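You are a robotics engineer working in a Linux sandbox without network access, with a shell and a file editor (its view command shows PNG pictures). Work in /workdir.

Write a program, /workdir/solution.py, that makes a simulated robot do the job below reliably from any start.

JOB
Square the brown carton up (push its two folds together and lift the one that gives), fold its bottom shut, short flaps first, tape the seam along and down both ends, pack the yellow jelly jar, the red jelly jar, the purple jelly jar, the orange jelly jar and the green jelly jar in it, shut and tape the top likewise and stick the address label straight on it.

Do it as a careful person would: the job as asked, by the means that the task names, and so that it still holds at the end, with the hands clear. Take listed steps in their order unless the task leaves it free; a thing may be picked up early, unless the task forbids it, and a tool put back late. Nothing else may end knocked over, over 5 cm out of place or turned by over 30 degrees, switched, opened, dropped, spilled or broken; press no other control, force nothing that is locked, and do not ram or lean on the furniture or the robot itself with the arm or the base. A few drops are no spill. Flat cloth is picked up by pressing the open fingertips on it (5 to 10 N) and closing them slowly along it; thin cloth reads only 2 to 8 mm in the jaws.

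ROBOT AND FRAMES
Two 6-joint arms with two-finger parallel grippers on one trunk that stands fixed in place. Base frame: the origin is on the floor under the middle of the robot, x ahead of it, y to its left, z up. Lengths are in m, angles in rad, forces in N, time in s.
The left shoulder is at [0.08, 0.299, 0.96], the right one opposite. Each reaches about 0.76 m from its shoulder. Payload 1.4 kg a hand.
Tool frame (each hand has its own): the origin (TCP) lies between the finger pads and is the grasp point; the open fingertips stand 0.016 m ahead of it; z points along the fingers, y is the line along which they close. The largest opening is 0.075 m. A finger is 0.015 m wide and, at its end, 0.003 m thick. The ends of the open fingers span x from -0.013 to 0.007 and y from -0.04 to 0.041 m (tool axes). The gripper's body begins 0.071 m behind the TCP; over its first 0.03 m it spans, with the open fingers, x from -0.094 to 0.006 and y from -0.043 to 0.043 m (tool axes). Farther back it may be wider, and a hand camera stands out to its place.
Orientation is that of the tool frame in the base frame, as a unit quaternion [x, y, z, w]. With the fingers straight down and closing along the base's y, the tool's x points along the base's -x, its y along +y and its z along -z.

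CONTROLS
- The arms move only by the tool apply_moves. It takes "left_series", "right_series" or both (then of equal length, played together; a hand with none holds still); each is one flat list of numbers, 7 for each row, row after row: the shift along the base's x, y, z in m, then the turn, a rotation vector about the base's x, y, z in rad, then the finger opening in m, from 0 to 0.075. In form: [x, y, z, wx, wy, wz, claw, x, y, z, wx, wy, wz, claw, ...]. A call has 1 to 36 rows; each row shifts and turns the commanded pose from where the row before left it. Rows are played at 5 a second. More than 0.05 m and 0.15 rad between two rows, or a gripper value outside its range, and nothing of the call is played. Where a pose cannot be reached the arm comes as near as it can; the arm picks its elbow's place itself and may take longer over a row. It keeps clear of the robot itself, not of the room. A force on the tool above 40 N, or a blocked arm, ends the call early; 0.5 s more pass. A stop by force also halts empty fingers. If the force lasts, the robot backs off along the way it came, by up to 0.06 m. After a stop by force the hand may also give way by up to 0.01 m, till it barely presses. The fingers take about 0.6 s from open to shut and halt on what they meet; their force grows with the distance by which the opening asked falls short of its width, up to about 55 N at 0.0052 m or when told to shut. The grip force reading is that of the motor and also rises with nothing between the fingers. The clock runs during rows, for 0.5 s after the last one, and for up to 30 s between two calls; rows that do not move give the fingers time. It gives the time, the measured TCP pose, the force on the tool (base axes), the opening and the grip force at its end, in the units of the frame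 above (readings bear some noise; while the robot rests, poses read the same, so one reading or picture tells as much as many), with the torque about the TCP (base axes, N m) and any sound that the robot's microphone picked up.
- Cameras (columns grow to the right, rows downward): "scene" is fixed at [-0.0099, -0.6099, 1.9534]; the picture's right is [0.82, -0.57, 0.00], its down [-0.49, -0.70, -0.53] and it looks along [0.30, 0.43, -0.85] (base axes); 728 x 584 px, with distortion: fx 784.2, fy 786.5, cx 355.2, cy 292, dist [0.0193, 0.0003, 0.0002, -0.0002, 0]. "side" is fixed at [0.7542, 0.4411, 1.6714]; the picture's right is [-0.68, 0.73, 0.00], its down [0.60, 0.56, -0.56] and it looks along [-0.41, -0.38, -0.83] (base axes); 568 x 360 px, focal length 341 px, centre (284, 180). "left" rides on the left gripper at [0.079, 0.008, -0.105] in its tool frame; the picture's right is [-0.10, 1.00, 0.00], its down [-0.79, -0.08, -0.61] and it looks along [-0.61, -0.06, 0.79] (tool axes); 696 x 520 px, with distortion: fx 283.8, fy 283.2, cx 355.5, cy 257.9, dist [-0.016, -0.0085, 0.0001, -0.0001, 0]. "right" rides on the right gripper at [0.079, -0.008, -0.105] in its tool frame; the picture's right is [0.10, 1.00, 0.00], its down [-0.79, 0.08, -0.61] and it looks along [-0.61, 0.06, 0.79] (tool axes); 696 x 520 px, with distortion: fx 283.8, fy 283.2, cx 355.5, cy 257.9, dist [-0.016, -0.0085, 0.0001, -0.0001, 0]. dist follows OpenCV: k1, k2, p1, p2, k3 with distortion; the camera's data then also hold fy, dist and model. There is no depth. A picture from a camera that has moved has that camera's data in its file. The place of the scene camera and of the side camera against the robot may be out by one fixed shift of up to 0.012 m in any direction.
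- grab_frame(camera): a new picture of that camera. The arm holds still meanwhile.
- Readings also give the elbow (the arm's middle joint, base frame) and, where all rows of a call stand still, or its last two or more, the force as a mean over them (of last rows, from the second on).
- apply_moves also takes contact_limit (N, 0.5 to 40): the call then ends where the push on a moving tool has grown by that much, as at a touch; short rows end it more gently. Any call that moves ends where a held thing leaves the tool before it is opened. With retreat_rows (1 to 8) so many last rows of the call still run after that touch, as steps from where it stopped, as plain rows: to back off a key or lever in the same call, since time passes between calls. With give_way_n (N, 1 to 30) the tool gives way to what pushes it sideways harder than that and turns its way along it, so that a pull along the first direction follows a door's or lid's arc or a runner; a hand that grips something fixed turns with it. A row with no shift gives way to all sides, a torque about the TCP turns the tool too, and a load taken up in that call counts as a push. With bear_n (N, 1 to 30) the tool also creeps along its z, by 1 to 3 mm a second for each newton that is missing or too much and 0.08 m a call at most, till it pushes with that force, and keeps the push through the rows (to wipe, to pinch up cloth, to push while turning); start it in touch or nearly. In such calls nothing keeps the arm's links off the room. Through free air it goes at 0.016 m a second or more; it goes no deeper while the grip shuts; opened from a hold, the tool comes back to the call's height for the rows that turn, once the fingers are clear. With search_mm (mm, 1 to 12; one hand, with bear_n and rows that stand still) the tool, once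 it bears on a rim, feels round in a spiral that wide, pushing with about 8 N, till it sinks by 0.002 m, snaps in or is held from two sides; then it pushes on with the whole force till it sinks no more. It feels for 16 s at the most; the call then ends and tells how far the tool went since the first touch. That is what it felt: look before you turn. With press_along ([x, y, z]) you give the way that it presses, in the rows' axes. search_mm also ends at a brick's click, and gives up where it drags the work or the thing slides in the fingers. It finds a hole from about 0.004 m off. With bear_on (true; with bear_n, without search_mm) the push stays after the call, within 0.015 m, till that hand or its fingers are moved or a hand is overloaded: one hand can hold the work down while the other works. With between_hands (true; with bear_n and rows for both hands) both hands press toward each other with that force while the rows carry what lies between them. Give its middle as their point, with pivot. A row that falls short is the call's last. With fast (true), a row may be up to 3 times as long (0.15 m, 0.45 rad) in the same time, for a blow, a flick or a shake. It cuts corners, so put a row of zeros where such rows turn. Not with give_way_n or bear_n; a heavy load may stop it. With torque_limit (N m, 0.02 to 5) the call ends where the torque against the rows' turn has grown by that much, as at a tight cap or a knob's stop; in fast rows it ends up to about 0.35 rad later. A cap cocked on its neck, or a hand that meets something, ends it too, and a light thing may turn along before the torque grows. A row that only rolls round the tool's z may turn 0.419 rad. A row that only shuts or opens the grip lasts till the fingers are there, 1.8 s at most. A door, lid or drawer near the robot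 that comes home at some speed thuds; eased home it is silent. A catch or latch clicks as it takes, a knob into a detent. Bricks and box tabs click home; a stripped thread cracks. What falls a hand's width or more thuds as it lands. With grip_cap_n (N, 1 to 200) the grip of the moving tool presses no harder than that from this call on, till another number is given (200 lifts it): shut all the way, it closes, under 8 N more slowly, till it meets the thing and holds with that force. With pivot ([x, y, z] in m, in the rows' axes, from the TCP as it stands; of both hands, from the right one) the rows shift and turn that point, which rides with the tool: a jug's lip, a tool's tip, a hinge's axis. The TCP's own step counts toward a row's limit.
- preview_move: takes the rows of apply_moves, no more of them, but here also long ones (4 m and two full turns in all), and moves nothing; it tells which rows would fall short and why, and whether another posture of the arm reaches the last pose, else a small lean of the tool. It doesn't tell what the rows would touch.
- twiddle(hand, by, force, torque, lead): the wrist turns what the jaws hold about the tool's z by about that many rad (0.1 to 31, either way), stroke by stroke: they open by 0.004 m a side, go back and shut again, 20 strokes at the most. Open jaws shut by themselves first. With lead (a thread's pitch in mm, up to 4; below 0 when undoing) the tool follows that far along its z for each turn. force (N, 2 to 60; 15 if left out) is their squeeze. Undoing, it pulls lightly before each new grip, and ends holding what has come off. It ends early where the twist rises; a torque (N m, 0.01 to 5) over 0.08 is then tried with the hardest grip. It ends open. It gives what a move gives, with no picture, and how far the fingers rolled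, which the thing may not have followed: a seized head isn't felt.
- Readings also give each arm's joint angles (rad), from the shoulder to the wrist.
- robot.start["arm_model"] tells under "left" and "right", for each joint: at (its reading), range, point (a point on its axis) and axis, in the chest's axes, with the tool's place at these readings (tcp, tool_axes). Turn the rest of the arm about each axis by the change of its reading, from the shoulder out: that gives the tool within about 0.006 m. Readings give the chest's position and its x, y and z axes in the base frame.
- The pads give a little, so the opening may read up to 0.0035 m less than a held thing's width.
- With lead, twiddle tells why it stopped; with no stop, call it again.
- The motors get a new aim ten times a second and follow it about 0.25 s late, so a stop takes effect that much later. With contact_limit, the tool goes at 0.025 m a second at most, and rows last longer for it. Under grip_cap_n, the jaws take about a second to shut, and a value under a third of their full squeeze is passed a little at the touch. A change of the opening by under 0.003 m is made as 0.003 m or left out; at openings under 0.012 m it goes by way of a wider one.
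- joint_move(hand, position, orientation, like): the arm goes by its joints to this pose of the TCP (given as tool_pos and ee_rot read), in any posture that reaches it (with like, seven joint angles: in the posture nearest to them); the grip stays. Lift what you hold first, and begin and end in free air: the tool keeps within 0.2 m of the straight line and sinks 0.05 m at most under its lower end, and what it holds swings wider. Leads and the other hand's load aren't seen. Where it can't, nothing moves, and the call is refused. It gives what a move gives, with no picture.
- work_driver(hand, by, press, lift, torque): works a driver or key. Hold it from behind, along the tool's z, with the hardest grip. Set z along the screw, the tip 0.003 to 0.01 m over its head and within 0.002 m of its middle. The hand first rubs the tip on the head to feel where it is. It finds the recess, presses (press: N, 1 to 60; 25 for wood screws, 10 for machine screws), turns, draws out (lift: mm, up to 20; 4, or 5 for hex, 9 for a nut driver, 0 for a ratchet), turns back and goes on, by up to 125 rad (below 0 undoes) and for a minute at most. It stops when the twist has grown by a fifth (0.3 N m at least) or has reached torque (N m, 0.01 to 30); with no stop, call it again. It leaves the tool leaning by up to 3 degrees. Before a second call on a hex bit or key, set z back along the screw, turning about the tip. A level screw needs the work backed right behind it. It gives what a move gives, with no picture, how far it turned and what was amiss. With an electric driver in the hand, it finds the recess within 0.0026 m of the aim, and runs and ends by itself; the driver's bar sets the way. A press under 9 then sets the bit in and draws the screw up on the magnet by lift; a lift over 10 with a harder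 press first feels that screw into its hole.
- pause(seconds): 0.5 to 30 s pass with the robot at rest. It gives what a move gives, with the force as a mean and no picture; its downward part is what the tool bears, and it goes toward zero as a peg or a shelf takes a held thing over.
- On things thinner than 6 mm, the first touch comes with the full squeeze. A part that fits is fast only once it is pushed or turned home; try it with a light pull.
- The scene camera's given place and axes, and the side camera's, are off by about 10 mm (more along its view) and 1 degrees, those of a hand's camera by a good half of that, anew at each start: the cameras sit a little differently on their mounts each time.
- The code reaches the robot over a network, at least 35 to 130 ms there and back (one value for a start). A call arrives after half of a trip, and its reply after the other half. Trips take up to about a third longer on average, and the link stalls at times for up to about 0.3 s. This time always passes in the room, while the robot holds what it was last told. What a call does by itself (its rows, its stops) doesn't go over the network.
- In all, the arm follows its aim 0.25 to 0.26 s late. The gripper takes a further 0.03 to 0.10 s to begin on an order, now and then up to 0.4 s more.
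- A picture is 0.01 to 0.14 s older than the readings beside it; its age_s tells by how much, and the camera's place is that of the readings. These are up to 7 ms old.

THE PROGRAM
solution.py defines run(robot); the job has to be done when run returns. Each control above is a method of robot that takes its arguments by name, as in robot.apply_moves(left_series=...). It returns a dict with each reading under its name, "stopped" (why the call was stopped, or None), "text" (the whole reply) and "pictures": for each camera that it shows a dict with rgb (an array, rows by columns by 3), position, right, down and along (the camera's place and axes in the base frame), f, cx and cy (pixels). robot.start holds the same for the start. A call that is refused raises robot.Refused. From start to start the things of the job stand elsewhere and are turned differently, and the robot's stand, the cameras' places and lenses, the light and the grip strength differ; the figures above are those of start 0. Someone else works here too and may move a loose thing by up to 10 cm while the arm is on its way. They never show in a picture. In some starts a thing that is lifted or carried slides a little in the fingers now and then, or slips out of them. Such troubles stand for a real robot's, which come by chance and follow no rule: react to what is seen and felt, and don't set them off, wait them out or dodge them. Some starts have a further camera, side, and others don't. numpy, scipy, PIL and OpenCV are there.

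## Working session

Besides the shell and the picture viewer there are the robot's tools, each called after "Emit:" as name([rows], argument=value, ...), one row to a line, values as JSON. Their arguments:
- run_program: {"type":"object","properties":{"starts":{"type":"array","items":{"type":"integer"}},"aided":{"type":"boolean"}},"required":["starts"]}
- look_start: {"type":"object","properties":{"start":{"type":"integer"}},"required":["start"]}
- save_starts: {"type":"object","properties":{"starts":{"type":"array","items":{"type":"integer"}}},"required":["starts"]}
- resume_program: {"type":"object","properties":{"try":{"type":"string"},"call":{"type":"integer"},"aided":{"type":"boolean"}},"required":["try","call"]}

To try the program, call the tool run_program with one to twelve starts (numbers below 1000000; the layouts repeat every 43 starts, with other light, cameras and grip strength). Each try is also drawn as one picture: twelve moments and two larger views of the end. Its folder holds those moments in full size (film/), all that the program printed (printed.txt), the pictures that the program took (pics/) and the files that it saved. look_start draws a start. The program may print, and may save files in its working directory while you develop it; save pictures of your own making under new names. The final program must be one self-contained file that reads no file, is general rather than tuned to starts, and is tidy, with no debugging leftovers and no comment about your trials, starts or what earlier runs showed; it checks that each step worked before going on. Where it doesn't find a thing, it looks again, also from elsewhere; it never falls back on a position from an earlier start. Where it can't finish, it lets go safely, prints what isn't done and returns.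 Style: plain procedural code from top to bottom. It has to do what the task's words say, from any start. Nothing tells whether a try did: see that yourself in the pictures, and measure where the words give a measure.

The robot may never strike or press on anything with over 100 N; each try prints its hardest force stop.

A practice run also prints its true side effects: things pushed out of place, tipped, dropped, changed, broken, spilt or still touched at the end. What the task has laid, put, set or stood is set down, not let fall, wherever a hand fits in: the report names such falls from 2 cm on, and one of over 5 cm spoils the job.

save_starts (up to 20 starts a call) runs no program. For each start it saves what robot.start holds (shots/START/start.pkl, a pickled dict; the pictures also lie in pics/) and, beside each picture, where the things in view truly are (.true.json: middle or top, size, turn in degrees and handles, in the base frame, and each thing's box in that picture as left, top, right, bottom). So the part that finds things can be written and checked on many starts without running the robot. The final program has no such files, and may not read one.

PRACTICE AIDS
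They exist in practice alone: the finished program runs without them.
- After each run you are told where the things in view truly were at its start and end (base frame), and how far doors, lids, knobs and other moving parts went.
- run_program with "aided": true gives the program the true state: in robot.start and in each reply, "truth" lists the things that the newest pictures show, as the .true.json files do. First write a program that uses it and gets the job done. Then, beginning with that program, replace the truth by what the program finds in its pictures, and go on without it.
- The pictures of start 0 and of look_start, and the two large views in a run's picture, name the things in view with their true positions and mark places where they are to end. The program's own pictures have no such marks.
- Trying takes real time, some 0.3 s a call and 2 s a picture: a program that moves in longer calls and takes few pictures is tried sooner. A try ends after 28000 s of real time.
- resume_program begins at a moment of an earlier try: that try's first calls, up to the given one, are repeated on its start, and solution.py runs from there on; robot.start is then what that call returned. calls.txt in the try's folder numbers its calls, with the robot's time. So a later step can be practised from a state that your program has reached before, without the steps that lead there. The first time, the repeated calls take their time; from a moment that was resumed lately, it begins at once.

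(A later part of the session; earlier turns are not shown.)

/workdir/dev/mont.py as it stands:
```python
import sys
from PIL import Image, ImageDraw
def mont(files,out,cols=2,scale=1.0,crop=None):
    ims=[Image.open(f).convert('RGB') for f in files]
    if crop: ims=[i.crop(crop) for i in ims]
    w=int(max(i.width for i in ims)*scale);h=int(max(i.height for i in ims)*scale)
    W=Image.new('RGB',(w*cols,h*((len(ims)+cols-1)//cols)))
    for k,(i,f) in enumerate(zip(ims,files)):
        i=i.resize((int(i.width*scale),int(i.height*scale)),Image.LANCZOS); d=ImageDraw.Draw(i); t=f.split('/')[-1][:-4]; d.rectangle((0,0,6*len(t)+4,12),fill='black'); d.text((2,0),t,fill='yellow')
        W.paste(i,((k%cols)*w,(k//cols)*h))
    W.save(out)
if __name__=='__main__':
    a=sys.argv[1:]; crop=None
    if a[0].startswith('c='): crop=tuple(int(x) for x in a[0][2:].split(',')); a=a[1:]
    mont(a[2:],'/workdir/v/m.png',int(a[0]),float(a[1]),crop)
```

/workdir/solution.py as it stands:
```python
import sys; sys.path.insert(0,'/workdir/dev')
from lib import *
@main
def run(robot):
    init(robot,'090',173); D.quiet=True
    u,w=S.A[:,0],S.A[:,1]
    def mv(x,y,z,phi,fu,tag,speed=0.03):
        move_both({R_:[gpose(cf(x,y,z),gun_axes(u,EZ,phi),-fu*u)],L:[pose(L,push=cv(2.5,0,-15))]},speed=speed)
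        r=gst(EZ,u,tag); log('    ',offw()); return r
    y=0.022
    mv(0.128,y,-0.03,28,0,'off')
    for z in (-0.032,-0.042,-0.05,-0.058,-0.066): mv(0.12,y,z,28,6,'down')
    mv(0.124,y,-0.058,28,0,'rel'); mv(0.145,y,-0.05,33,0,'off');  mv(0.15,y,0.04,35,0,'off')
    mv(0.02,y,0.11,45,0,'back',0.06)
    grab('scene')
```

```bash
cd /workdir && cat src/a_base.py
```

```text
from types import SimpleNamespace

import cv2
import numpy as np
from scipy import ndimage
from scipy.linalg import block_diag
from scipy.optimize import least_squares
from scipy.sparse import coo_matrix
from scipy.sparse.csgraph import connected_components
from scipy.spatial.transform import Rotation

LEFT, RIGHT = "left", "right"
HANDS = (LEFT, RIGHT)
SIDE = {LEFT: 1.0, RIGHT: -1.0}
EX, EY, EZ = np.eye(3)
rad = np.radians


# ---------------------------------------------------------------- small geometry

def vec(*values):
    return np.array(values, float)


def unit(v):
    return np.asarray(v, float) / np.linalg.norm(v)


def turn(rotvec):
    return Rotation.from_rotvec(rotvec).as_matrix()


def rotvec(R):
    return Rotation.from_matrix(R).as_rotvec()


def rot_x(a):
    c, s = np.cos(a), np.sin(a)
    return np.array([[1, 0, 0], [0, c, -s], [0, s, c]])


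def rot_y(a):
    c, s = np.cos(a), np.sin(a)
    return np.array([[c, 0, s], [0, 1, 0], [-s, 0, c]])


def rot_z(a):
    c, s = np.cos(a), np.sin(a)
    return np.array([[c, -s, 0], [s, c, 0], [0, 0, 1]])


def tool_axes(z, x):
    """Tool orientation with the fingers along z and the camera's side toward x."""
    z = unit(z)
    x = unit(np.asarray(x, float) - z * np.dot(x, z))
    return np.column_stack([x, np.cross(z, x), z])


def pointing(yaw=0.0, tilt=0.0, roll=0.0):
    """Fingers down, tilted outward along the heading yaw, then rolled (degrees)."""
    return rot_z(rad(yaw)) @ rot_y(-rad(tilt)) @ np.diag([-1.0, 1.0, -1.0]) @ rot_z(-rad(roll))


# ---------------------------------------------------------------- arm kinematics
# Joints: base yaw, shoulder, elbow, wrist pitch, wrist yaw, roll.

ARM_BASE = {LEFT: vec(0.06, 0.3, 0.96), RIGHT: vec(0.06, -0.3, 0.96)}
SHOULDER, UPPER_ARM, FOREARM, WRIST = 0.02, 0.264, vec(0.245, 0, 0.06), 0.074
WRIST_TO_TCP = vec(0.044, 0, 0.1663)
TOOL_AT_ZERO = rot_y(np.pi / 2)
JOINT_LOW = vec(-2.5, -1.536, 0.035, -1.536, -1.536, -2.059)
JOINT_HIGH = vec(2.5, 2.059, 3.054, 1.536, 1.536, 2.059)
BACKLASH = rad([0.135, 0, 0, 0, 0.03, 0.035])
STIFFNESS = vec(80, 80, 80, 10, 10, 10)
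FLEX = rad([0.03, 0.03, 0.025, 0.25, 0.65, 0.3])
WIDE, TIP, NO_PUSH, NO_LOAD = 0.075, vec(0, 0, 0.016), np.zeros(6), (0.0, np.zeros(3))


def forward(hand, q):
    A = rot_z(q[0])
    p = ARM_BASE[hand] + A[:, 0] * SHOULDER
    A = A @ rot_y(q[1])
    p = p + A[:, 2] * UPPER_ARM
    A = A @ rot_y(q[2] - np.pi / 2)
    p = p + A @ FOREARM
    A = A @ rot_y(q[3])
    R = A @ rot_z(q[4]) @ rot_x(q[5]) @ TOOL_AT_ZERO
    return p + A[:, 0] * WRIST + R @ WRIST_TO_TCP, R


def inverse(hand, p, R):
    """Joint angles for a pose, and by how much the arm could still stretch."""
    w = p - R @ WRIST_TO_TCP - ARM_BASE[hand]
    yaw = np.arctan2(w[1], w[0])
    M = rot_z(-yaw) @ R @ TOOL_AT_ZERO.T
    side = np.arcsin(np.clip(M[1, 0], -1, 1))
    pitch = (np.arctan2(-M[2, 0], M[0, 0]) + np.pi / 2) % (2 * np.pi) - np.pi / 2
    N = (rot_y(pitch) @ rot_z(side)).T @ M
    out = np.hypot(w[0], w[1]) - WRIST * np.cos(pitch) - SHOULDER
    up = w[2] + WRIST * np.sin(pitch)
    a, b, d = UPPER_ARM, np.linalg.norm(FOREARM), np.hypot(out, up)
    shoulder = np.pi / 2 - np.arctan2(up, out) - np.arccos(np.clip((a * a + d * d - b * b) / (2 * a * d), -1, 1))
    elbow = np.arccos(np.clip((d * d - a * a - b * b) / (2 * a * b), -1, 1)) + np.arctan2(FOREARM[2], FOREARM[0])
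    q = vec(yaw, shoulder, elbow, pitch - shoulder - elbow + np.pi / 2, side, np.arctan2(N[2, 1], N[1, 1]))
    return q, a + b - d


def joint_readings(hand, reply):
    j, s = reply[hand + "_joint angles"], SIDE[hand]
    return vec(-s * j[0], j[1], j[3], j[4], s * (j[5] - np.pi / 2), -s * j[6])


def sag(q):
    """How far the links hang behind their motors under the arm's own weight."""
    forearm = q[1] + q[2] - np.pi / 2
    pitch = forearm + q[3]
    on_yaw = -0.48 * np.sin(pitch) * np.sin(q[4])
    on_pitch = np.cos(pitch) * (1.14 + 0.48 * np.cos(q[4]))
    on_elbow = on_pitch + 20.3 * (rot_y(forearm) @ FOREARM)[0]
    on_shoulder = on_elbow + 8.5 * np.sin(q[1])
    return rad([0, 0.3 + 0.03 * on_shoulder, 0.15 + 0.025 * on_elbow, 0.25 * on_pitch + 0.15 * np.tanh(on_pitch / 0.03),
                0.65 * on_yaw + 0.06 * np.tanh(on_yaw / 0.03), 0])


# ---------------------------------------------------------------- cameras

def lens(picture):
    K = np.array([[picture["f"], 0, picture["cx"]], [0, picture.get("fy", picture["f"]), picture["cy"]], [0, 0, 1]])
    return K, np.array(picture.get("dist", np.zeros(5)), float)


def camera_axes(picture):
    return Rotation.from_matrix(np.column_stack([picture["right"], picture["down"], picture["along"]])).as_matrix()


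def normalised(picture, pixels):
    K, dist = lens(picture)
    xy = cv2.undistortPoints(np.asarray(pixels, float).reshape(-1, 1, 2), K, dist).reshape(-1, 2)
    return np.column_stack([xy, np.ones(len(xy))])


def features(picture):
    grey = cv2.createCLAHE(2.0, (6, 6)).apply(cv2.cvtColor(picture["rgb"], cv2.COLOR_RGB2GRAY))
    mask = np.full(grey.shape, 255, np.uint8)
    fingers = np.array([[-105, -55], [-55, -55], [-60, 100], [50, 100], [45, -55], [95, -55],
                        [235, 110], [205, 400], [-235, 400], [-255, 110]])
    cv2.fillPoly(mask, [(fingers * picture["f"] / 284 + [picture["cx"], picture["cy"]]).astype(np.int32)], 0)
    points, descriptors = cv2.SIFT_create(1800, contrastThreshold=0.02).detectAndCompute(grey, mask)
    if len(points) < 10:
        return np.zeros((0, 3)), np.zeros((0, 128), np.float32)
    return normalised(picture, [k.pt for k in points]), np.sqrt(descriptors / descriptors.sum(1, keepdims=True))


def matches(a, b):
    """Index pairs of the features that two pictures share and that fit one rigid motion."""
    if min(len(a[0]), len(b[0])) < 10:
        return []
    likeness = a[1] @ b[1].T
    rows, best = np.arange(len(likeness)), likeness.argmax(1)
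    mutual = likeness.argmax(0)[best] == rows
    first = likeness[rows, best].copy()
    likeness[rows, best] = 0
    keep = np.flatnonzero(mutual & (1 - first < 0.6 * (1 - likeness.max(1))))
    if len(keep) < 15:
        return []
    _, fits = cv2.findEssentialMat(a[0][keep, :2], b[0][best[keep], :2], np.eye(3), cv2.RANSAC, 0.999, 0.003, 400)
    if fits is None or fits.sum() < 12:
        return []
    return [(k, best[k]) for k in keep[fits[:, 0] > 0]]


def tracks(views):
    """For each feature seen in several views: its ray in each view, and which views show it."""
    found = [features(v) for v in views]
    first = np.cumsum([0] + [len(f[0]) for f in found])
    links = np.array([(first[i] + a, first[j] + b) for i in range(len(views)) for j in range(i)
                      for a, b in matches(found[i], found[j])], int).reshape(-1, 2)
    count, track = connected_components(coo_matrix((np.ones(len(links)), links.T), (first[-1], first[-1])), False)
    view = np.repeat(np.arange(len(views)), np.diff(first))
    rays, seen = np.ones((count, len(views), 3)), np.zeros((count, len(views)), int)
    rays[track, view] = np.vstack([f[0] for f in found])
    np.add.at(seen, (track, view), 1)
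    keep = (seen.max(1) == 1) & (seen.sum(1) >= 2)
    return rays[keep], seen[keep] > 0


def hand_camera_pose(view, errors):
    """True place and axes of a hand's camera, given that arm's twelve errors."""
    q = view["joints"]
    p, R = forward(view["hand"], q + sag(q) + view["slack"] + errors[:6])
    return p + R @ (view["mount"][0] + errors[6:9]), R @ turn(errors[9:12]) @ view["mount"][1]


def solve_errors(views):
    """Bundle adjustment: the joint offsets and camera mounts under which all shared features line up."""
    n = len(views)
    rays, seen = tracks(views)
    spread = np.r_[np.tile(np.r_[rad([2, 0.2, 0.2, 4, 4, 3]), [0.004] * 3, rad([0.5] * 3)], 2),
                   np.tile([0.0003] * 3 + [0.001] * 3, n)]

    def poses(x):
        out = [hand_camera_pose(v, x[:12] if v["hand"] == LEFT else x[12:24]) for v in views]
        own = x[24:].reshape(n, 6)
        return np.array([c for c, _ in out]) + own[:, :3], turn(own[:, 3:]) @ np.array([A for _, A in out])

    x = np.zeros(len(spread))
    for step, scale in enumerate(np.repeat([20, 8, 3, 1.5, 1.0, 0.7, 0.7], 4)):
        place, axes = poses(x)
        if step <= 16 and step % 4 == 0:
            d = np.einsum("nij,pnj->pni", axes, rays / np.linalg.norm(rays, axis=2, keepdims=True))
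            across = (np.eye(3) - d[..., None] * d[..., None, :]) * seen[..., None, None]
            points = np.linalg.solve(across.sum(1) + 1e-9 * np.eye(3), (across @ place[..., None]).sum(1))[..., 0]
        offset = points[:, None] - place
        local = np.einsum("nji,pnj->pni", axes, offset)
        depth = np.maximum(local[..., 2:], 0.05)
        miss = 284 * (local[..., :2] / depth - rays[..., :2])
        size = np.linalg.norm(miss, axis=2)
        ahead = ~(seen & (local[..., 2] < 0.08)).any(1, keepdims=True)
        w = seen * ahead / np.hypot(scale, size)
        by_point = 284 * (w[..., None] / depth)[..., None] * (
            axes.transpose(0, 2, 1)[:, :2] - (local[..., :2] / depth)[..., None] * axes[:, None, :, 2])
        by_pose = np.concatenate([-by_point, np.cross(by_point, offset[:, :, None])], 3)
        miss *= w[..., None]
        slack = np.linalg.inv(np.einsum("pnki,pnkj->pij", by_point, by_point) + 0.25 * np.eye(3))
        shared = np.einsum("pnki,pnkj->pnij", by_pose, by_point).reshape(len(rays), 6 * n, 3)
        pull = np.einsum("pnki,pnk->pi", by_point, miss)
        H = block_diag(*np.einsum("pnki,pnkj->nij", by_pose, by_pose)) - np.tensordot(shared @ slack, shared, ([0, 2], [0, 2]))
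        g = np.einsum("pnki,pnk->ni", by_pose, miss).ravel() - np.einsum("pai,pi->a", shared @ slack, pull)
        chain = np.eye(6 * n, len(x), 24)
        for k in range(24):
            p, A = poses(x + 1e-5 * (np.arange(len(x)) == k))
            chain[:, k] = np.column_stack([p - place, rotvec(A @ axes.transpose(0, 2, 1))]).ravel() / 1e-5
        H = chain.T @ H @ chain + np.diag(spread ** -2)
        dx = -np.linalg.solve(H, chain.T @ g + x / spread ** 2)
        x += dx
        points -= np.einsum("pij,pj->pi", slack, pull + np.einsum("pai,a->pi", shared, chain @ dx))
    fits = seen & ahead & (size < 1.0)
    return {LEFT: x[:12], RIGHT: x[12:24]}, np.linalg.inv(H)[:24, :24], points[fits.sum(1) >= 3]
```

```bash
cd /workdir && cat src/b_motion.py
```

```text
# ---------------------------------------------------------------- moving the arms
# Poses are given as they truly are; the arm's errors are taken out on the way to the robot.

S = SimpleNamespace()


class Trouble(Exception):
    """A step did not work."""


def begin(robot):
    S.robot, S.reply = robot, robot.start
    S.errors = {h: np.zeros(12) for h in HANDS}
    S.joints = {h: joint_readings(h, S.reply) for h in HANDS}
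    S.slack = {h: np.zeros(6) for h in HANDS}
    S.trim = {h: np.zeros(6) for h in HANDS}
    S.load = {h: NO_LOAD for h in HANDS}
    S.aim = {h: (None, None, WIDE, NO_PUSH) for h in HANDS}
    S.command = {h: read_pose(h) for h in HANDS}
    S.aim = {h: (*where(h), min(opening(h), WIDE), NO_PUSH) for h in HANDS}


def call(name, **arguments):
    reply = getattr(S.robot, name)(**arguments)
    S.reply = {**S.reply, **reply} if name == "grab_frame" else reply
    for h in HANDS:
        q = joint_readings(h, S.reply)
        S.slack[h] = np.clip(S.slack[h] - (q - S.joints[h]), -BACKLASH, BACKLASH)
        S.joints[h] = q
    return reply


def read_pose(hand):
    return np.array(S.reply[hand + "_tool_pos"]), Rotation.from_quat(S.reply[hand + "_ee_rot"]).as_matrix()


def where(hand):
    q = S.joints[hand]
    return forward(hand, q + sag(q) + S.slack[hand] + S.errors[hand][:6] - FLEX * torques(hand, q, S.aim[hand][3]))


def opening(hand):
    return S.reply[hand + "_opening"]


def force(hand):
    return np.array(S.reply.get(hand + "_mean force", S.reply[hand + "_ft_force"]))


def motor_angles(hand, p, R):
    q, stretch = inverse(hand, p, R)
    return q - sag(q) - S.errors[hand][:6], stretch


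def reserve(hand, p, R):
    """Least distance of any joint from its limit at this pose; below zero it is out of reach."""
    q, stretch = motor_angles(hand, p, R)
    return min((q - JOINT_LOW).min(), (JOINT_HIGH - q).min(), 8 * stretch)


def jacobian(hand, q):
    """Motion of the fingertips and turn of the hand per joint."""
    p, R = forward(hand, q)
    moved = [forward(hand, q + 1e-5 * d) for d in np.eye(6)]
    return np.column_stack([np.r_[p1 - p + (R1 - R) @ TIP, rotvec(R1 @ R.T)] for p1, R1 in moved]) / 1e-5


def torques(hand, q, push):
    """What the joints exert to push with the fingertips and to bear the hand's load."""
    weight, middle = S.load[hand]
    lever = forward(hand, q)[1] @ (middle - TIP)
    return jacobian(hand, q).T @ (push + weight * np.r_[EZ, np.cross(lever, EZ)])


def command_for(hand, p, R, push):
    """The pose to command so that the soft arm rests at p, R while it exerts push."""
    q = motor_angles(hand, p, R)[0]
    if push.any() or S.load[hand][0]:
        q = q + torques(hand, q, push) * (1 / STIFFNESS + FLEX)
    return forward(hand, np.clip(q + S.trim[hand], JOINT_LOW, JOINT_HIGH))


def pose(hand, p=None, R=None, claw=None, push=None):
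    """A waypoint; what is left out stays as the hand is aimed now."""
    if push is not None and len(push) == 3:
        push = np.r_[push, 0, 0, 0]
    return tuple(old if new is None else new for old, new in zip(S.aim[hand], (p, R, claw, push)))


def blend(a, b, share):
    return a[0] + share * (b[0] - a[0]), turn(share * rotvec(b[1] @ a[1].T)) @ a[1]


def between(a, b, share):
    return *blend(a, b, share), b[2], a[3] + share * (b[3] - a[3])


def rows_along(paths, speed):
    """Rows for hands that pass their waypoints together, at speed m/s."""
    rows, last = {h: [] for h in paths}, {h: S.aim[h] for h in paths}
    for k in range(max(map(len, paths.values()))):
        goal = {h: path[min(k, len(path) - 1)] for h, path in paths.items()}
        count = max(max(np.linalg.norm(goal[h][0] - last[h][0]) / (speed / 5), np.linalg.norm(goal[h][3] - last[h][3]) / 3,
                        np.linalg.norm(rotvec(goal[h][1] @ last[h][1].T)) / min(0.13, 0.05 + speed / 2)) for h in paths)
        count = max(1, int(np.ceil(count - 1e-6)))
        for h in paths:
            rows[h] += [between(last[h], goal[h], (i + 1) / count) for i in range(count)]
        last = goal
    return rows


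def swing(hand, goal, start=None):
    """Waypoints that take the arm to a pose by turning each joint evenly."""
    q0, q1 = (inverse(hand, *w[:2])[0] for w in (start or S.aim[hand], goal))
    return [(*forward(hand, q), *goal[2:]) for q in np.linspace(q0, q1, 1 + max(1, int(abs(q1 - q0).max() / 0.25)))[1:]]


def play(rows, **options):
    """Plays the rows and tells why they were stopped, or None."""
    for first in range(0, len(next(iter(rows.values()))), 36):
        series, commands = {}, {}
        for h in rows:
            commands[h], numbers = [S.command[h]], []
            for p, R, claw, push in rows[h][first:first + 36]:
                (p0, R0), (p1, R1) = commands[h][-1], command_for(h, p, R, push)
                share = 1 / max(1, np.linalg.norm(p1 - p0) / 0.049, np.linalg.norm(rotvec(R1 @ R0.T)) / 0.148)
                shift, spin = share * (p1 - p0), share * rotvec(R1 @ R0.T)
                commands[h].append((p0 + shift, turn(spin) @ R0))
                numbers += [*shift, *spin, np.clip(claw, 0, WIDE)]
            series[h + "_series"] = [float(v) for v in numbers]
        stopped = call("apply_moves", **series, **options)["stopped"]
        for h in rows:
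            aims = [S.aim[h]] + rows[h][first:first + 36]
            S.command[h], S.aim[h] = commands[h][-1], aims[-1]
            if stopped:
                places = np.array([c[0] for c in commands[h]])
                along = np.linspace(0, len(places) - 1.001, 20 * len(places))
                fine = np.column_stack([np.interp(along, np.arange(len(places)), column) for column in places.T])
                k, share = divmod(along[np.linalg.norm(fine - read_pose(h)[0], axis=1).argmin()], 1)
                S.command[h] = blend(commands[h][int(k)], commands[h][int(k) + 1], share)
                S.aim[h] = between(aims[int(k)], aims[int(k) + 1], share)
        if stopped:
            return stopped
    return None


def move_both(paths, speed=0.2, **options):
    return play(rows_along(paths, speed), **options)


def move(hand, *path, speed=0.2, **options):
    return move_both({hand: path}, speed, **options)


def go(hand, p=None, R=None, claw=None, push=None, speed=0.2, **options):
    return move(hand, pose(hand, p, R, claw, push), speed=speed, **options)


def shift(hand, by, speed=0.2, **options):
    return go(hand, S.aim[hand][0] + by, speed=speed, **options)


def settle(*hands, within=0.0015):
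    """Nudges the motors until friction no longer keeps the hands off their aims."""
    for _ in range(4):
        off = [h for h in hands if np.linalg.norm(where(h)[0] - S.aim[h][0]) > within]
        if not off:
            return
        for h in off:
            miss = inverse(h, *S.aim[h][:2])[0] - inverse(h, *where(h))[0]
            S.trim[h] = np.clip(S.trim[h] + 0.8 * miss, -0.08, 0.08)
        move_both({h: [S.aim[h]] * 2 for h in off})


def anchor(hand):
    """In free air: makes the robot's commanded pose known again."""
    S.trim[hand] = np.zeros(6)
    S.command[hand] = p, R = command_for(hand, *S.aim[hand][:2], S.aim[hand][3])
    call("joint_move", hand=hand, position=p.tolist(), orientation=Rotation.from_matrix(R).as_quat().tolist())


def look(hand, picture=None):
    """A picture of a hand's camera with what is needed to place it."""
    view = dict(picture or call("grab_frame", camera=hand)["pictures"][hand])
    p, R = forward(hand, S.joints[hand])
    view.update(hand=hand, joints=S.joints[hand], slack=S.slack[hand],
                mount=(R.T @ (view["position"] - p), R.T @ camera_axes(view)))
    return place_view(view)


def place_view(view):
    view["place"], view["axes"] = hand_camera_pose(view, S.errors[view["hand"]])
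    return view


# x, y, z of the left hand, its tilt outward, its lean and its roll; the right hand mirrors them.
SURVEY = [(0.29, 0.42, 1.00, -8, 0, -35), (0.29, 0.44, 0.95, 25, -15, 10), (0.43, 0.34, 1.04, 30, -15, -50),
          (0.35, 0.24, 0.95, 35, -35, -90), (0.39, 0.15, 0.97, 10, -30, -70), (0.47, 0.20, 1.02, 27, -5, 80),
          (0.37, 0.27, 0.93, 25, -10, 70), (0.24, 0.23, 0.95, 50, 25, 80), (0.30, 0.22, 1.02, 5, 10, 0)]


def survey_pose(hand, x, y, z, tilt, lean, roll):
    s = SIDE[hand]
    R = rot_z(np.arctan2(s * (y - 0.3), x - 0.06)) @ rot_y(-rad(tilt)) @ rot_x(rad(s * lean)) @ pointing() @ rot_z(rad(s * roll))
    return vec(x, s * y, z), R, WIDE, NO_PUSH


def calibrate():
    """Looks over the table from many sides and learns the arms' errors from the pictures."""
    views = [look(h, S.robot.start["pictures"][h]) for h in HANDS]
    for entry in SURVEY:
        move_both({h: [survey_pose(h, *entry)] * 2 for h in HANDS})
        views += [look(h) for h in HANDS]
    S.errors, S.doubt, S.points = solve_errors(views)
    S.aim = {h: (*where(h), WIDE, NO_PUSH) for h in HANDS}
    return [place_view(v) for v in views]
```

```bash
cd /workdir && cat dev/lib.py && cat dev/dry.py && cat last.sh z.sh
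```

```text
# dev harness: production parts + logging, resume, cached calibration
import glob,os,json,pickle,sys,hashlib,time
for _f in sorted(glob.glob('/workdir/src/*.py')): exec(compile(open(_f).read(),_f,'exec'))
from PIL import Image
np.set_printoptions(precision=3,suppress=True,linewidth=200)
L,R_=LEFT,RIGHT
class D: n=0; hist={}; tag=''; quiet=False
def log(*a):
    with open('log.txt','a') as f: print(*a,file=f)
def truth(name): return [t for t in S.reply.get('truth',[]) if t['name']==name]
def tsum():
    o=[]
    for t in S.reply.get('truth',[]):
        n=t['name']
        if n=='brown carton': o.append(f"C{t['centre']} y{t['yaw']:.0f} t{t['tilt']}".replace(', ',' '))
        elif 'now' in t: o.append(''.join(w[0] for w in n.split()[2:4])+f":{t['now']:.0f}")
    return ' '.join(sorted(o))
def snap():
    D.hist[D.n]=pickle.dumps({k:v for k,v in vars(S).items() if k not in('robot','reply','views')})
    with open('hist.pkl','ab') as f: pickle.dump((D.n,D.hist[D.n]),f)
_call,_play,_look,_anchor=call,play,look,anchor
def call(name,**a):
    snap(); r=_call(name,**a); D.n+=1
    if name=='grab_frame':
        p=r['pictures'][a['camera']]; os.makedirs('my',exist_ok=True); Image.fromarray(p['rgb']).save(f"my/{D.n:03d}_{a['camera']}.png")
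    return r
def show(hs,tag=''):
    r=S.reply; out=f"#{D.n} [{r['time_s']:.0f}] {tag} "
    for h in hs:
        p,R=where(h); c,Rc=S.aim[h][:2]
        out+=f"{h[0].upper()}{p} e{((p-c)*1000).round().astype(int)} r{np.degrees(np.linalg.norm(rotvec(R@Rc.T))):.0f} F{np.round(force(h)).astype(int)} o{opening(h)*1000:.0f} g{r[h+'_gripper_force']:.0f} "
    if r['stopped']: out+=' STOP '+str(r['stopped'])[:80]
    for k in r:
        if 'reach' in k or 'sound' in k or 'hear' in k: out+=f' {k[:24]}:{str(r[k])[:90]}'
    log(' '.join(out.split()).replace('[ ','['),tsum())
def play(rows,**kw):
    for h,v in rows.items():
        m=min(v,key=lambda w:reserve(h,*w[:2]))
        if reserve(h,*m[:2])<0: log('  !reserve',h,round(reserve(h,*m[:2]),2),motor_angles(h,*m[:2])[0].round(2))
        if reserve(h,*m[:2])<-0.08: raise Trouble('reach')
    r=_play(rows,**kw)
    pickle.dump((D.n,S.command,{k:v for k,v in S.reply.items() if k!='pictures'}),open('replies.pkl','ab'))
    if not D.quiet or r or any('reach' in k for k in S.reply): show(rows,sys._getframe(2).f_code.co_name[:6] if sys._getframe(2).f_code.co_name not in('move','run') else '')
    return r
def look(hand,picture=None):
    v=_look(hand,picture)
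    if picture is None: pickle.dump({k:x for k,x in v.items() if k!='rgb'},open(f"my/{D.n:03d}_{hand}.pkl",'wb'))
    return v
def grab(c):
    if c in HANDS: return look(c)
    p=call('grab_frame',camera=c)['pictures'][c]; pickle.dump({k:x for k,x in p.items() if k!='rgb'},open(f"my/{D.n:03d}_{c}.pkl",'wb')); return p
def init(robot,src=None,n=None,fresh=False):
    begin(robot); D.n=0; D.hist={}
    if src:
        src=glob.glob(f'/workdir/runs/{src}*')[0]; f=open(src+'/hist.pkl','rb')
        try:
            while 1: k,v=pickle.load(f); D.hist[k]=v
        except EOFError: pass
        with open('hist.pkl','wb') as g:
            for k in D.hist:
                if k<n: pickle.dump((k,D.hist[k]),g)
        vars(S).update(pickle.loads(D.hist[n])); S.aim={h:(*a[:3],np.r_[a[3],0,0,0][:6]) for h,a in S.aim.items()}; D.n=n; S.views=pickle.load(open(S.cache,'rb'))[3]; return
    key=hashlib.md5(repr([robot.start['left_tool_pos'],robot.start['right_tool_pos'],robot.start['pictures']['left']['f']]).encode()).hexdigest()[:8]
    os.makedirs('/workdir/cache',exist_ok=True); S.cache=f'/workdir/cache/{key}.pkl'; log(os.getcwd(),key)
    if os.path.exists(S.cache) and not fresh:
        S.errors,S.doubt,S.points,S.views=pickle.load(open(S.cache,'rb')); S.aim={h:(*where(h),WIDE,NO_PUSH) for h in HANDS}
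    else:
        D.quiet=True; S.views=calibrate(); D.quiet=False; pickle.dump((S.errors,S.doubt,S.points,S.views),open(S.cache,'wb'))
        for h in HANDS: log(h,np.degrees(S.errors[h][:6]).round(2),(S.errors[h][6:9]*1000).round(1),np.degrees(S.errors[h][9:]).round(2),len(S.points))
def tip(p,R,off=(0,0,0.016)): return np.array(p)-R@np.array(off)
T=0.7345
def main(f):
    def run(robot):
        try: f(robot)
        except BaseException:
            import traceback; log(traceback.format_exc()[-900:])
        finally: snap()
    return run
def gun_axes(d,n,phi):
    c,s=np.cos(rad(phi)),np.sin(rad(phi)); h=d*c+n*s; u=n*c-d*s
    return np.column_stack([-h,u,np.cross(n,d)])
def azv(az): return vec(np.cos(rad(az)),np.sin(rad(az)),0)
def gpose(p,G,push=np.zeros(3)):
    P,R=p+G@S.grip[0],G@S.grip[1]
    w=np.r_[push,np.cross(p-(P+R@TIP),push)]
    return P,R,0.0,w
def gwhere():
    P,R=where(R_); G=R@S.grip[1].T; return P-G@S.grip[0],G
def tgun():
    t=truth('red tape gun'); return t and (t[0]['centre'],t[0]['yaw'],t[0]['tilt'],t[0].get('handles'))
def camto(h,c,target,up=-15,claw=0.075,do=True):
    v=S.views[0 if h==L else 1]; m,A=v['mount']; c=np.array(c)
    z=unit(np.array(target)-c); best=None
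    for a in range(0,360,10):
        x=unit(np.cross(z,[np.cos(rad(a)),np.sin(rad(a)),0.01])); 
        for x in (x,np.cross(z,x)):
            C=np.column_stack([x,np.cross(z,x),z])@rot_x(rad(up)); R=C@A.T; p=c-R@m
            s=min(reserve(h,p,R),0.2)-abs(rotvec(R@S.aim[h][1].T)).sum()*0.02
            if (p+R@TIP)[2]>0.78 and (best is None or s>best[0]): best=(s,p,R)
    if do: go(h,best[1],best[2],claw)
    return best
def glog(tag=''):
    p,G=gwhere(); log('  gun',tag,p,'ga',G[:,0].round(2),'F',force(R_).round(1),'M',S.reply['right_torque'],tgun())
def cf(u,w,z): return S.c+S.A@vec(u,w,z)
def cR(heading,tilt,roll=0,lean=0): return S.A@rot_z(rad(90+heading))@rot_x(rad(lean))@pointing(0,tilt,roll)
def tp(h,u,w,z,R,claw=None,push=None): return pose(h,cf(u,w,z)-R@TIP,R,claw,push)
def flap(h,which,b,r,along,R,f=4.0,claw=None,off=0.006):
    "which: 'l','r' (short), 'f','b' (long); b angle; r from hinge; along = coordinate along the hinge"
    n={'l':-EX,'r':EX,'f':-EY,'b':EY}[which]; half=0.11 if which in 'lr' else 0.075; z0=-0.004 if which in 'lr' else 0
    a=rad(b); out=n*np.cos(a)+EZ*np.sin(a); d=EZ*np.cos(a)-n*np.sin(a)
    p=n*half+EZ*z0+d*r+out*off+(EY if which in 'lr' else EX)*along
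    return tp(h,*p,R,claw,-S.A@out*f)
def inf(h): p,R=where(h); return (S.A.T@(p+R@TIP-S.c))
def retruth():
    t=truth('brown carton')[0]; A=rot_z(rad(t['yaw'])); c=vec(*t['centre'])+A@vec(0,0.0768,0); log('  frame',S.A.T@(c-S.c)*[1,1,0],t['yaw']); S.c=vec(c[0],c[1],S.c[2]); S.A=A
def flap(h,which,b,r,along,R,f=3.0,claw=None,off=0.006,fr=0.0,shift=(0,0,0)):
    n={'l':-EX,'r':EX,'f':-EY,'b':EY}[which]; half=0.11 if which in 'lr' else 0.075; z0=-0.004 if which in 'lr' else 0
    a=rad(b); out=n*np.cos(a)+EZ*np.sin(a); d=EZ*np.cos(a)-n*np.sin(a)
    p=n*half+EZ*z0+d*r+out*off+(EY if which in 'lr' else EX)*along+vec(*shift)
    return tp(h,*p,R,claw,-S.A@(out*f+d*fr))
def t2m(p): return rot_z(rad(2.1))@vec(*p)+vec(0.0095,-0.002,-0.0055)
def retruth():
    t=truth('brown carton')[0]; A=rot_z(rad(t['yaw']+2.1)); c=t2m(t['centre'])+A@vec(0.003,0.0768,0); log('  frame',S.A.T@(c-S.c)*[1,1,0],t['yaw']); S.c=vec(c[0],c[1],S.c[2]); S.A=A
def tp(h,u,w,z,R,claw=None,push=NO_PUSH): return pose(h,cf(u,w,z)-R@TIP,R,claw,push)
def cv(*a): return S.A@vec(*a)
def both(): log('   L',inf(L),'R',inf(R_))
def fold(h,which,angles,r,along,R,f,brace=None,fr=2.0,fmax=12,shift=(0,0,0)):
    n={'l':-EX,'r':EX,'f':-EY,'b':EY}[which]
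    for b in angles:
        off=0.006+max(0,0.007*(1-b/40)); out=S.A@(n*np.cos(rad(b))+EZ*np.sin(rad(b)))
        w=flap(h,which,b,r,along,R,f=f,fr=fr*np.cos(rad(b)),off=off,shift=shift); paths={h:[w]}
        if brace: paths.update(brace(w))
        move_both(paths,speed=0.04); lag=(where(h)[0]-w[0])@out; f=np.clip(f+200*lag,1,fmax); log('    lag',round(lag*1000),'f',round(f,1))
    return f
def about(w,point,spin,push=NO_PUSH,claw=None):
    Q=turn(spin); return point+Q@(w[0]-point),Q@w[1],w[2] if claw is None else claw,np.r_[push,0,0,0][:6]
def firm(*hands,gain=0.7,lim=0.2):
    for h in hands:
        miss=inverse(h,*S.aim[h][:2])[0]-inverse(h,*where(h))[0]; S.trim[h]=np.clip(S.trim[h]+gain*miss,-lim*vec(.2,.2,.2,1,1,1),lim*vec(.2,.2,.2,1,1,1))
def straddle(h,u,wn,z,o,R,push=NO_PUSH):
    "pose with the near (-w) fingertip's inner edge at (u,wn,z)"
    y=R[:,1]*np.sign(R[:,1]@S.A[:,1])
    return pose(h,cf(u,wn,z)+y*o/2-R@TIP,R,o,np.r_[push,0,0,0][:6])
def arc(b,r=0.06,off=0.004):
    a=rad(b); return -0.075+r*np.sin(a)-off*np.cos(a), r*np.cos(a)+off*np.sin(a)
def miss(h): p,R=where(h); return S.aim[h][0]+S.aim[h][1]@TIP-p-R@TIP
def follow(goals,within=0.004,tries=3,speed=0.04,gain=0.7):
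    move_both({h:[w] for h,w in goals.items()},speed=speed)
    for _ in range(tries):
        off=[h for h in goals if np.linalg.norm(miss(h))>within]
        if not off: break
        firm(*off,gain=gain,lim=0.25); move_both({h:[S.aim[h]] for h in off})
def roof(U,o=0.075,steps=((0.042,7,12),(0.035,5,14),(0.025,4,15),(0.015,3,16),(0.005,3,16),(0.004,3,15))):
    for z,t,f in steps:
        zm=inf(L)[2]; o=min(o,2*(0.075-np.sqrt(max(0.05**2-(zm-0.004)**2,0))))
        move(L,tp(L,U,0,z,cR(0,t,-90),o,cv(0,0,-f)),speed=0.04)
def getgun(tilt=25):
    R=pointing(7,tilt,0); p=vec(0.4449,-0.3149,T+0.033)
    move(R_,*swing(R_,pose(R_,p-R[:,2]*0.1,R,0.05,NO_PUSH)))
    go(R_,p,speed=0.1); settle(R_); go(R_,claw=0.0); move(R_,pose(R_),pose(R_))
    P,R=where(R_); G=rot_z(rad(7)); c=vec(0.6532,-0.3208,T+0.03); S.grip=(G.T@(P-c),G.T@R)
    S.load[R_]=(3.7,S.grip[1].T@(vec(-0.115,0.04,0)-S.grip[0])); S.trim[R_]=np.zeros(6)
    shift(R_,vec(0,0,0.1),speed=0.1)
def gcf(tag=''):
    p,G=gwhere(); log('  roller',tag,S.A.T@(p-S.c),'ga',(S.A.T@G[:,0]).round(2),'gn',(S.A.T@G[:,2]).round(2),'F',(S.A.T@force(R_)).round(1))
def gmove(pts,speed=0.04):
    "pts: (u,z,phi_top,push(u,z))"
    u=S.A[:,0]
    return move(R_,*[gpose(cf(p[0],0,p[1]),gun_axes(-u,EZ,p[2]),cv(p[3][0],0,p[3][1]) if len(p)>3 else np.zeros(3)) for p in pts],speed=speed)
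def gres(u,z,phi): return round(reserve(R_,*gpose(cf(u,0,z),gun_axes(-S.A[:,0],EZ,phi))[:2]),2)
def gst(n,d,tag=''):
    p,G=gwhere(); q=S.A.T@(p-S.c); h=-G[:,0]
    log(D.n,tag,q,'phi',round(np.degrees(np.arctan2(h@n,h@d))),'skew',round(np.degrees(G[:,2]@n),1),'F',(S.A.T@force(R_)).round(0),S.reply.get('heard',''))
    return 'heard' in S.reply
def offw():
    c=truth('brown carton'); g=truth('red tape gun')
    if not(c and g): return None
    A=rot_z(rad(c[0]['yaw'])); m=vec(*c[0]['centre'])+A@vec(0,0.0768,0)
    return [round(float((vec(*p)-m)@A[:,1]),3) for p in (g[0]['centre'],g[0]['handles'][0])],c[0]['yaw'],g[0]['yaw'],g[0]['tilt']
def hpose(h,p,G,push=np.zeros(3),claw=0.0):
    g=S.grips[h]; P,R=p+G@g[0],G@g[1]
    return P,R,claw,np.r_[push,np.cross(p-(P+R@TIP),push)]
def hwhere(h):
    P,R=where(h); g=S.grips[h]; G=R@g[1].T; return P-G@g[0],G
def hload(h,share=1.0): g=S.grips[h]; S.load[h]=(3.7*share,g[1].T@(vec(-0.115,0.04,0)-g[0]))
def hst(h,tag=''):
    p,G=hwhere(h); q=S.A.T@(p-S.c); x=S.A.T@-G[:,0]; z=S.A.T@G[:,2]
    log(D.n,tag,(q*1000).round().astype(int),'phi',round(np.degrees(np.arctan2(x[2],x[0]))),'gz',z[[0,2]].round(2),'F',(S.A.T@force(h)).round().astype(int),offw(),S.reply.get('heard',''))
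    return S.reply.get('heard','')
"dry run of solution.py on a kinematic stand-in: catches reach problems and typos"
import sys,os,pickle,glob,shutil,re
os.makedirs('/tmp/dry',exist_ok=True); os.chdir('/tmp/dry'); [os.remove(f) for f in glob.glob('*.*')]
sys.path.insert(0,'/workdir/dev'); import lib; from lib import *
class Fake:
    class Refused(Exception): pass
    def __init__(s):
        s.start=pickle.load(open(f'/workdir/shots/{os.environ.get("START",17)}/start.pkl','rb')); s.r=dict(s.start); s.t=0; s.pics=s.start['pictures']; s.r.pop('pictures'); s.r['truth']=[]; s.r['stopped']=None
    def sync(s):
        for h in HANDS:
            p,R=S.command[h]; q=inverse(h,p,R)[0]
            if S.aim[h][3].any() or S.load[h][0]: q=q-torques(h,q,S.aim[h][3])/STIFFNESS
            k=SIDE[h]; p,R=forward(h,q)
            s.r[h+'_joint angles']=[-k*q[0],q[1],0,q[2],q[3],k*q[4]+np.pi/2,-k*q[5]]; s.r[h+'_tool_pos']=p.tolist(); s.r[h+'_ee_rot']=Rotation.from_matrix(R).as_quat().tolist(); s.r[h+'_opening']=S.aim[h][2]; S.joints[h]=q
        S.reply=s.r
    def apply_moves(s,**k): s.r['time_s']+=0.5+max(len(v) for n,v in k.items() if 'series' in n)/35; return s.r
    def joint_move(s,**k): return s.r
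    def pause(s,**k): return s.r
    def grab_frame(s,camera): return {**s.r,'pictures':{camera:s.pics[camera]}}
F=Fake(); _p=lib._play
def _play(rows,**k): r=_p(rows,**k); F.sync(); return r
lib._play=_play; _i=lib.init
def init(*a,**k): _i(*a,**k); F.sync()
lib.init=init
g={}; exec(open(sys.argv[1] if len(sys.argv)>1 else '/workdir/solution.py').read(),g); g['run'](F)
t=open('log.txt').read() if os.path.exists('log.txt') else ''
if os.environ.get('V'): print(t)
else:
    bad=[l for l in t.split('\n') if '!' in l]; print('\n'.join(bad[:8])); 
    if 'Error' in t or 'Trouble' in t: print(t[-900:])
    print('dry: calls',D.n,'time',round(F.r['time_s']))
#!/bin/bash
# usage: last.sh cols scale [crop] : prints the log of the newest run, montage of its pictures
R=$(ls -d /workdir/runs/* | sort -V | tail -1); echo $R; cat $R/log.txt | cut -c1-${W:-260} | tail -${N:-60}; rm -f /workdir/v/m.png
[ -n "$1" ] && python3 /workdir/dev/mont.py $3 $1 $2 $R/my/*.png
#!/bin/bash
# z.sh scale file:l,t,r,b ...   (files in newest run's my/, or run/file)
R=$(ls -d /workdir/runs/* | sort -V | tail -1); python3 - $R "$@" <<'P'
import sys,glob
from PIL import Image,ImageDraw
R=sys.argv[1]; sc=float(sys.argv[2]); ims=[]
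for a in sys.argv[3:]:
    f,_,b=a.partition(':')
    fs=sorted(glob.glob('/workdir/runs/'+f.split('/')[0]+'*/my/'+f.split('/')[1]+'*.png') if '/' in f else glob.glob(R+'/my/'+f+'*.png'))
    for f in fs:
        im=Image.open(f)
        if b: im=im.crop(tuple(map(int,b.split(','))))
        im=im.resize((int(im.width*sc),int(im.height*sc)),Image.LANCZOS); ImageDraw.Draw(im).text((2,2),f.split('/')[-1],fill='yellow'); ims.append(im)
x=y=h=0; pos=[]
for im in ims:
    if x and x+im.width>1500: x=0; y+=h; h=0
    pos.append((x,y)); x+=im.width; h=max(h,im.height)
o=Image.new('RGB',(max(p[0]+i.width for p,i in zip(pos,ims)),y+h))
for p,im in zip(pos,ims): o.paste(im,p)
o.save('/workdir/v/m.png')
P
```

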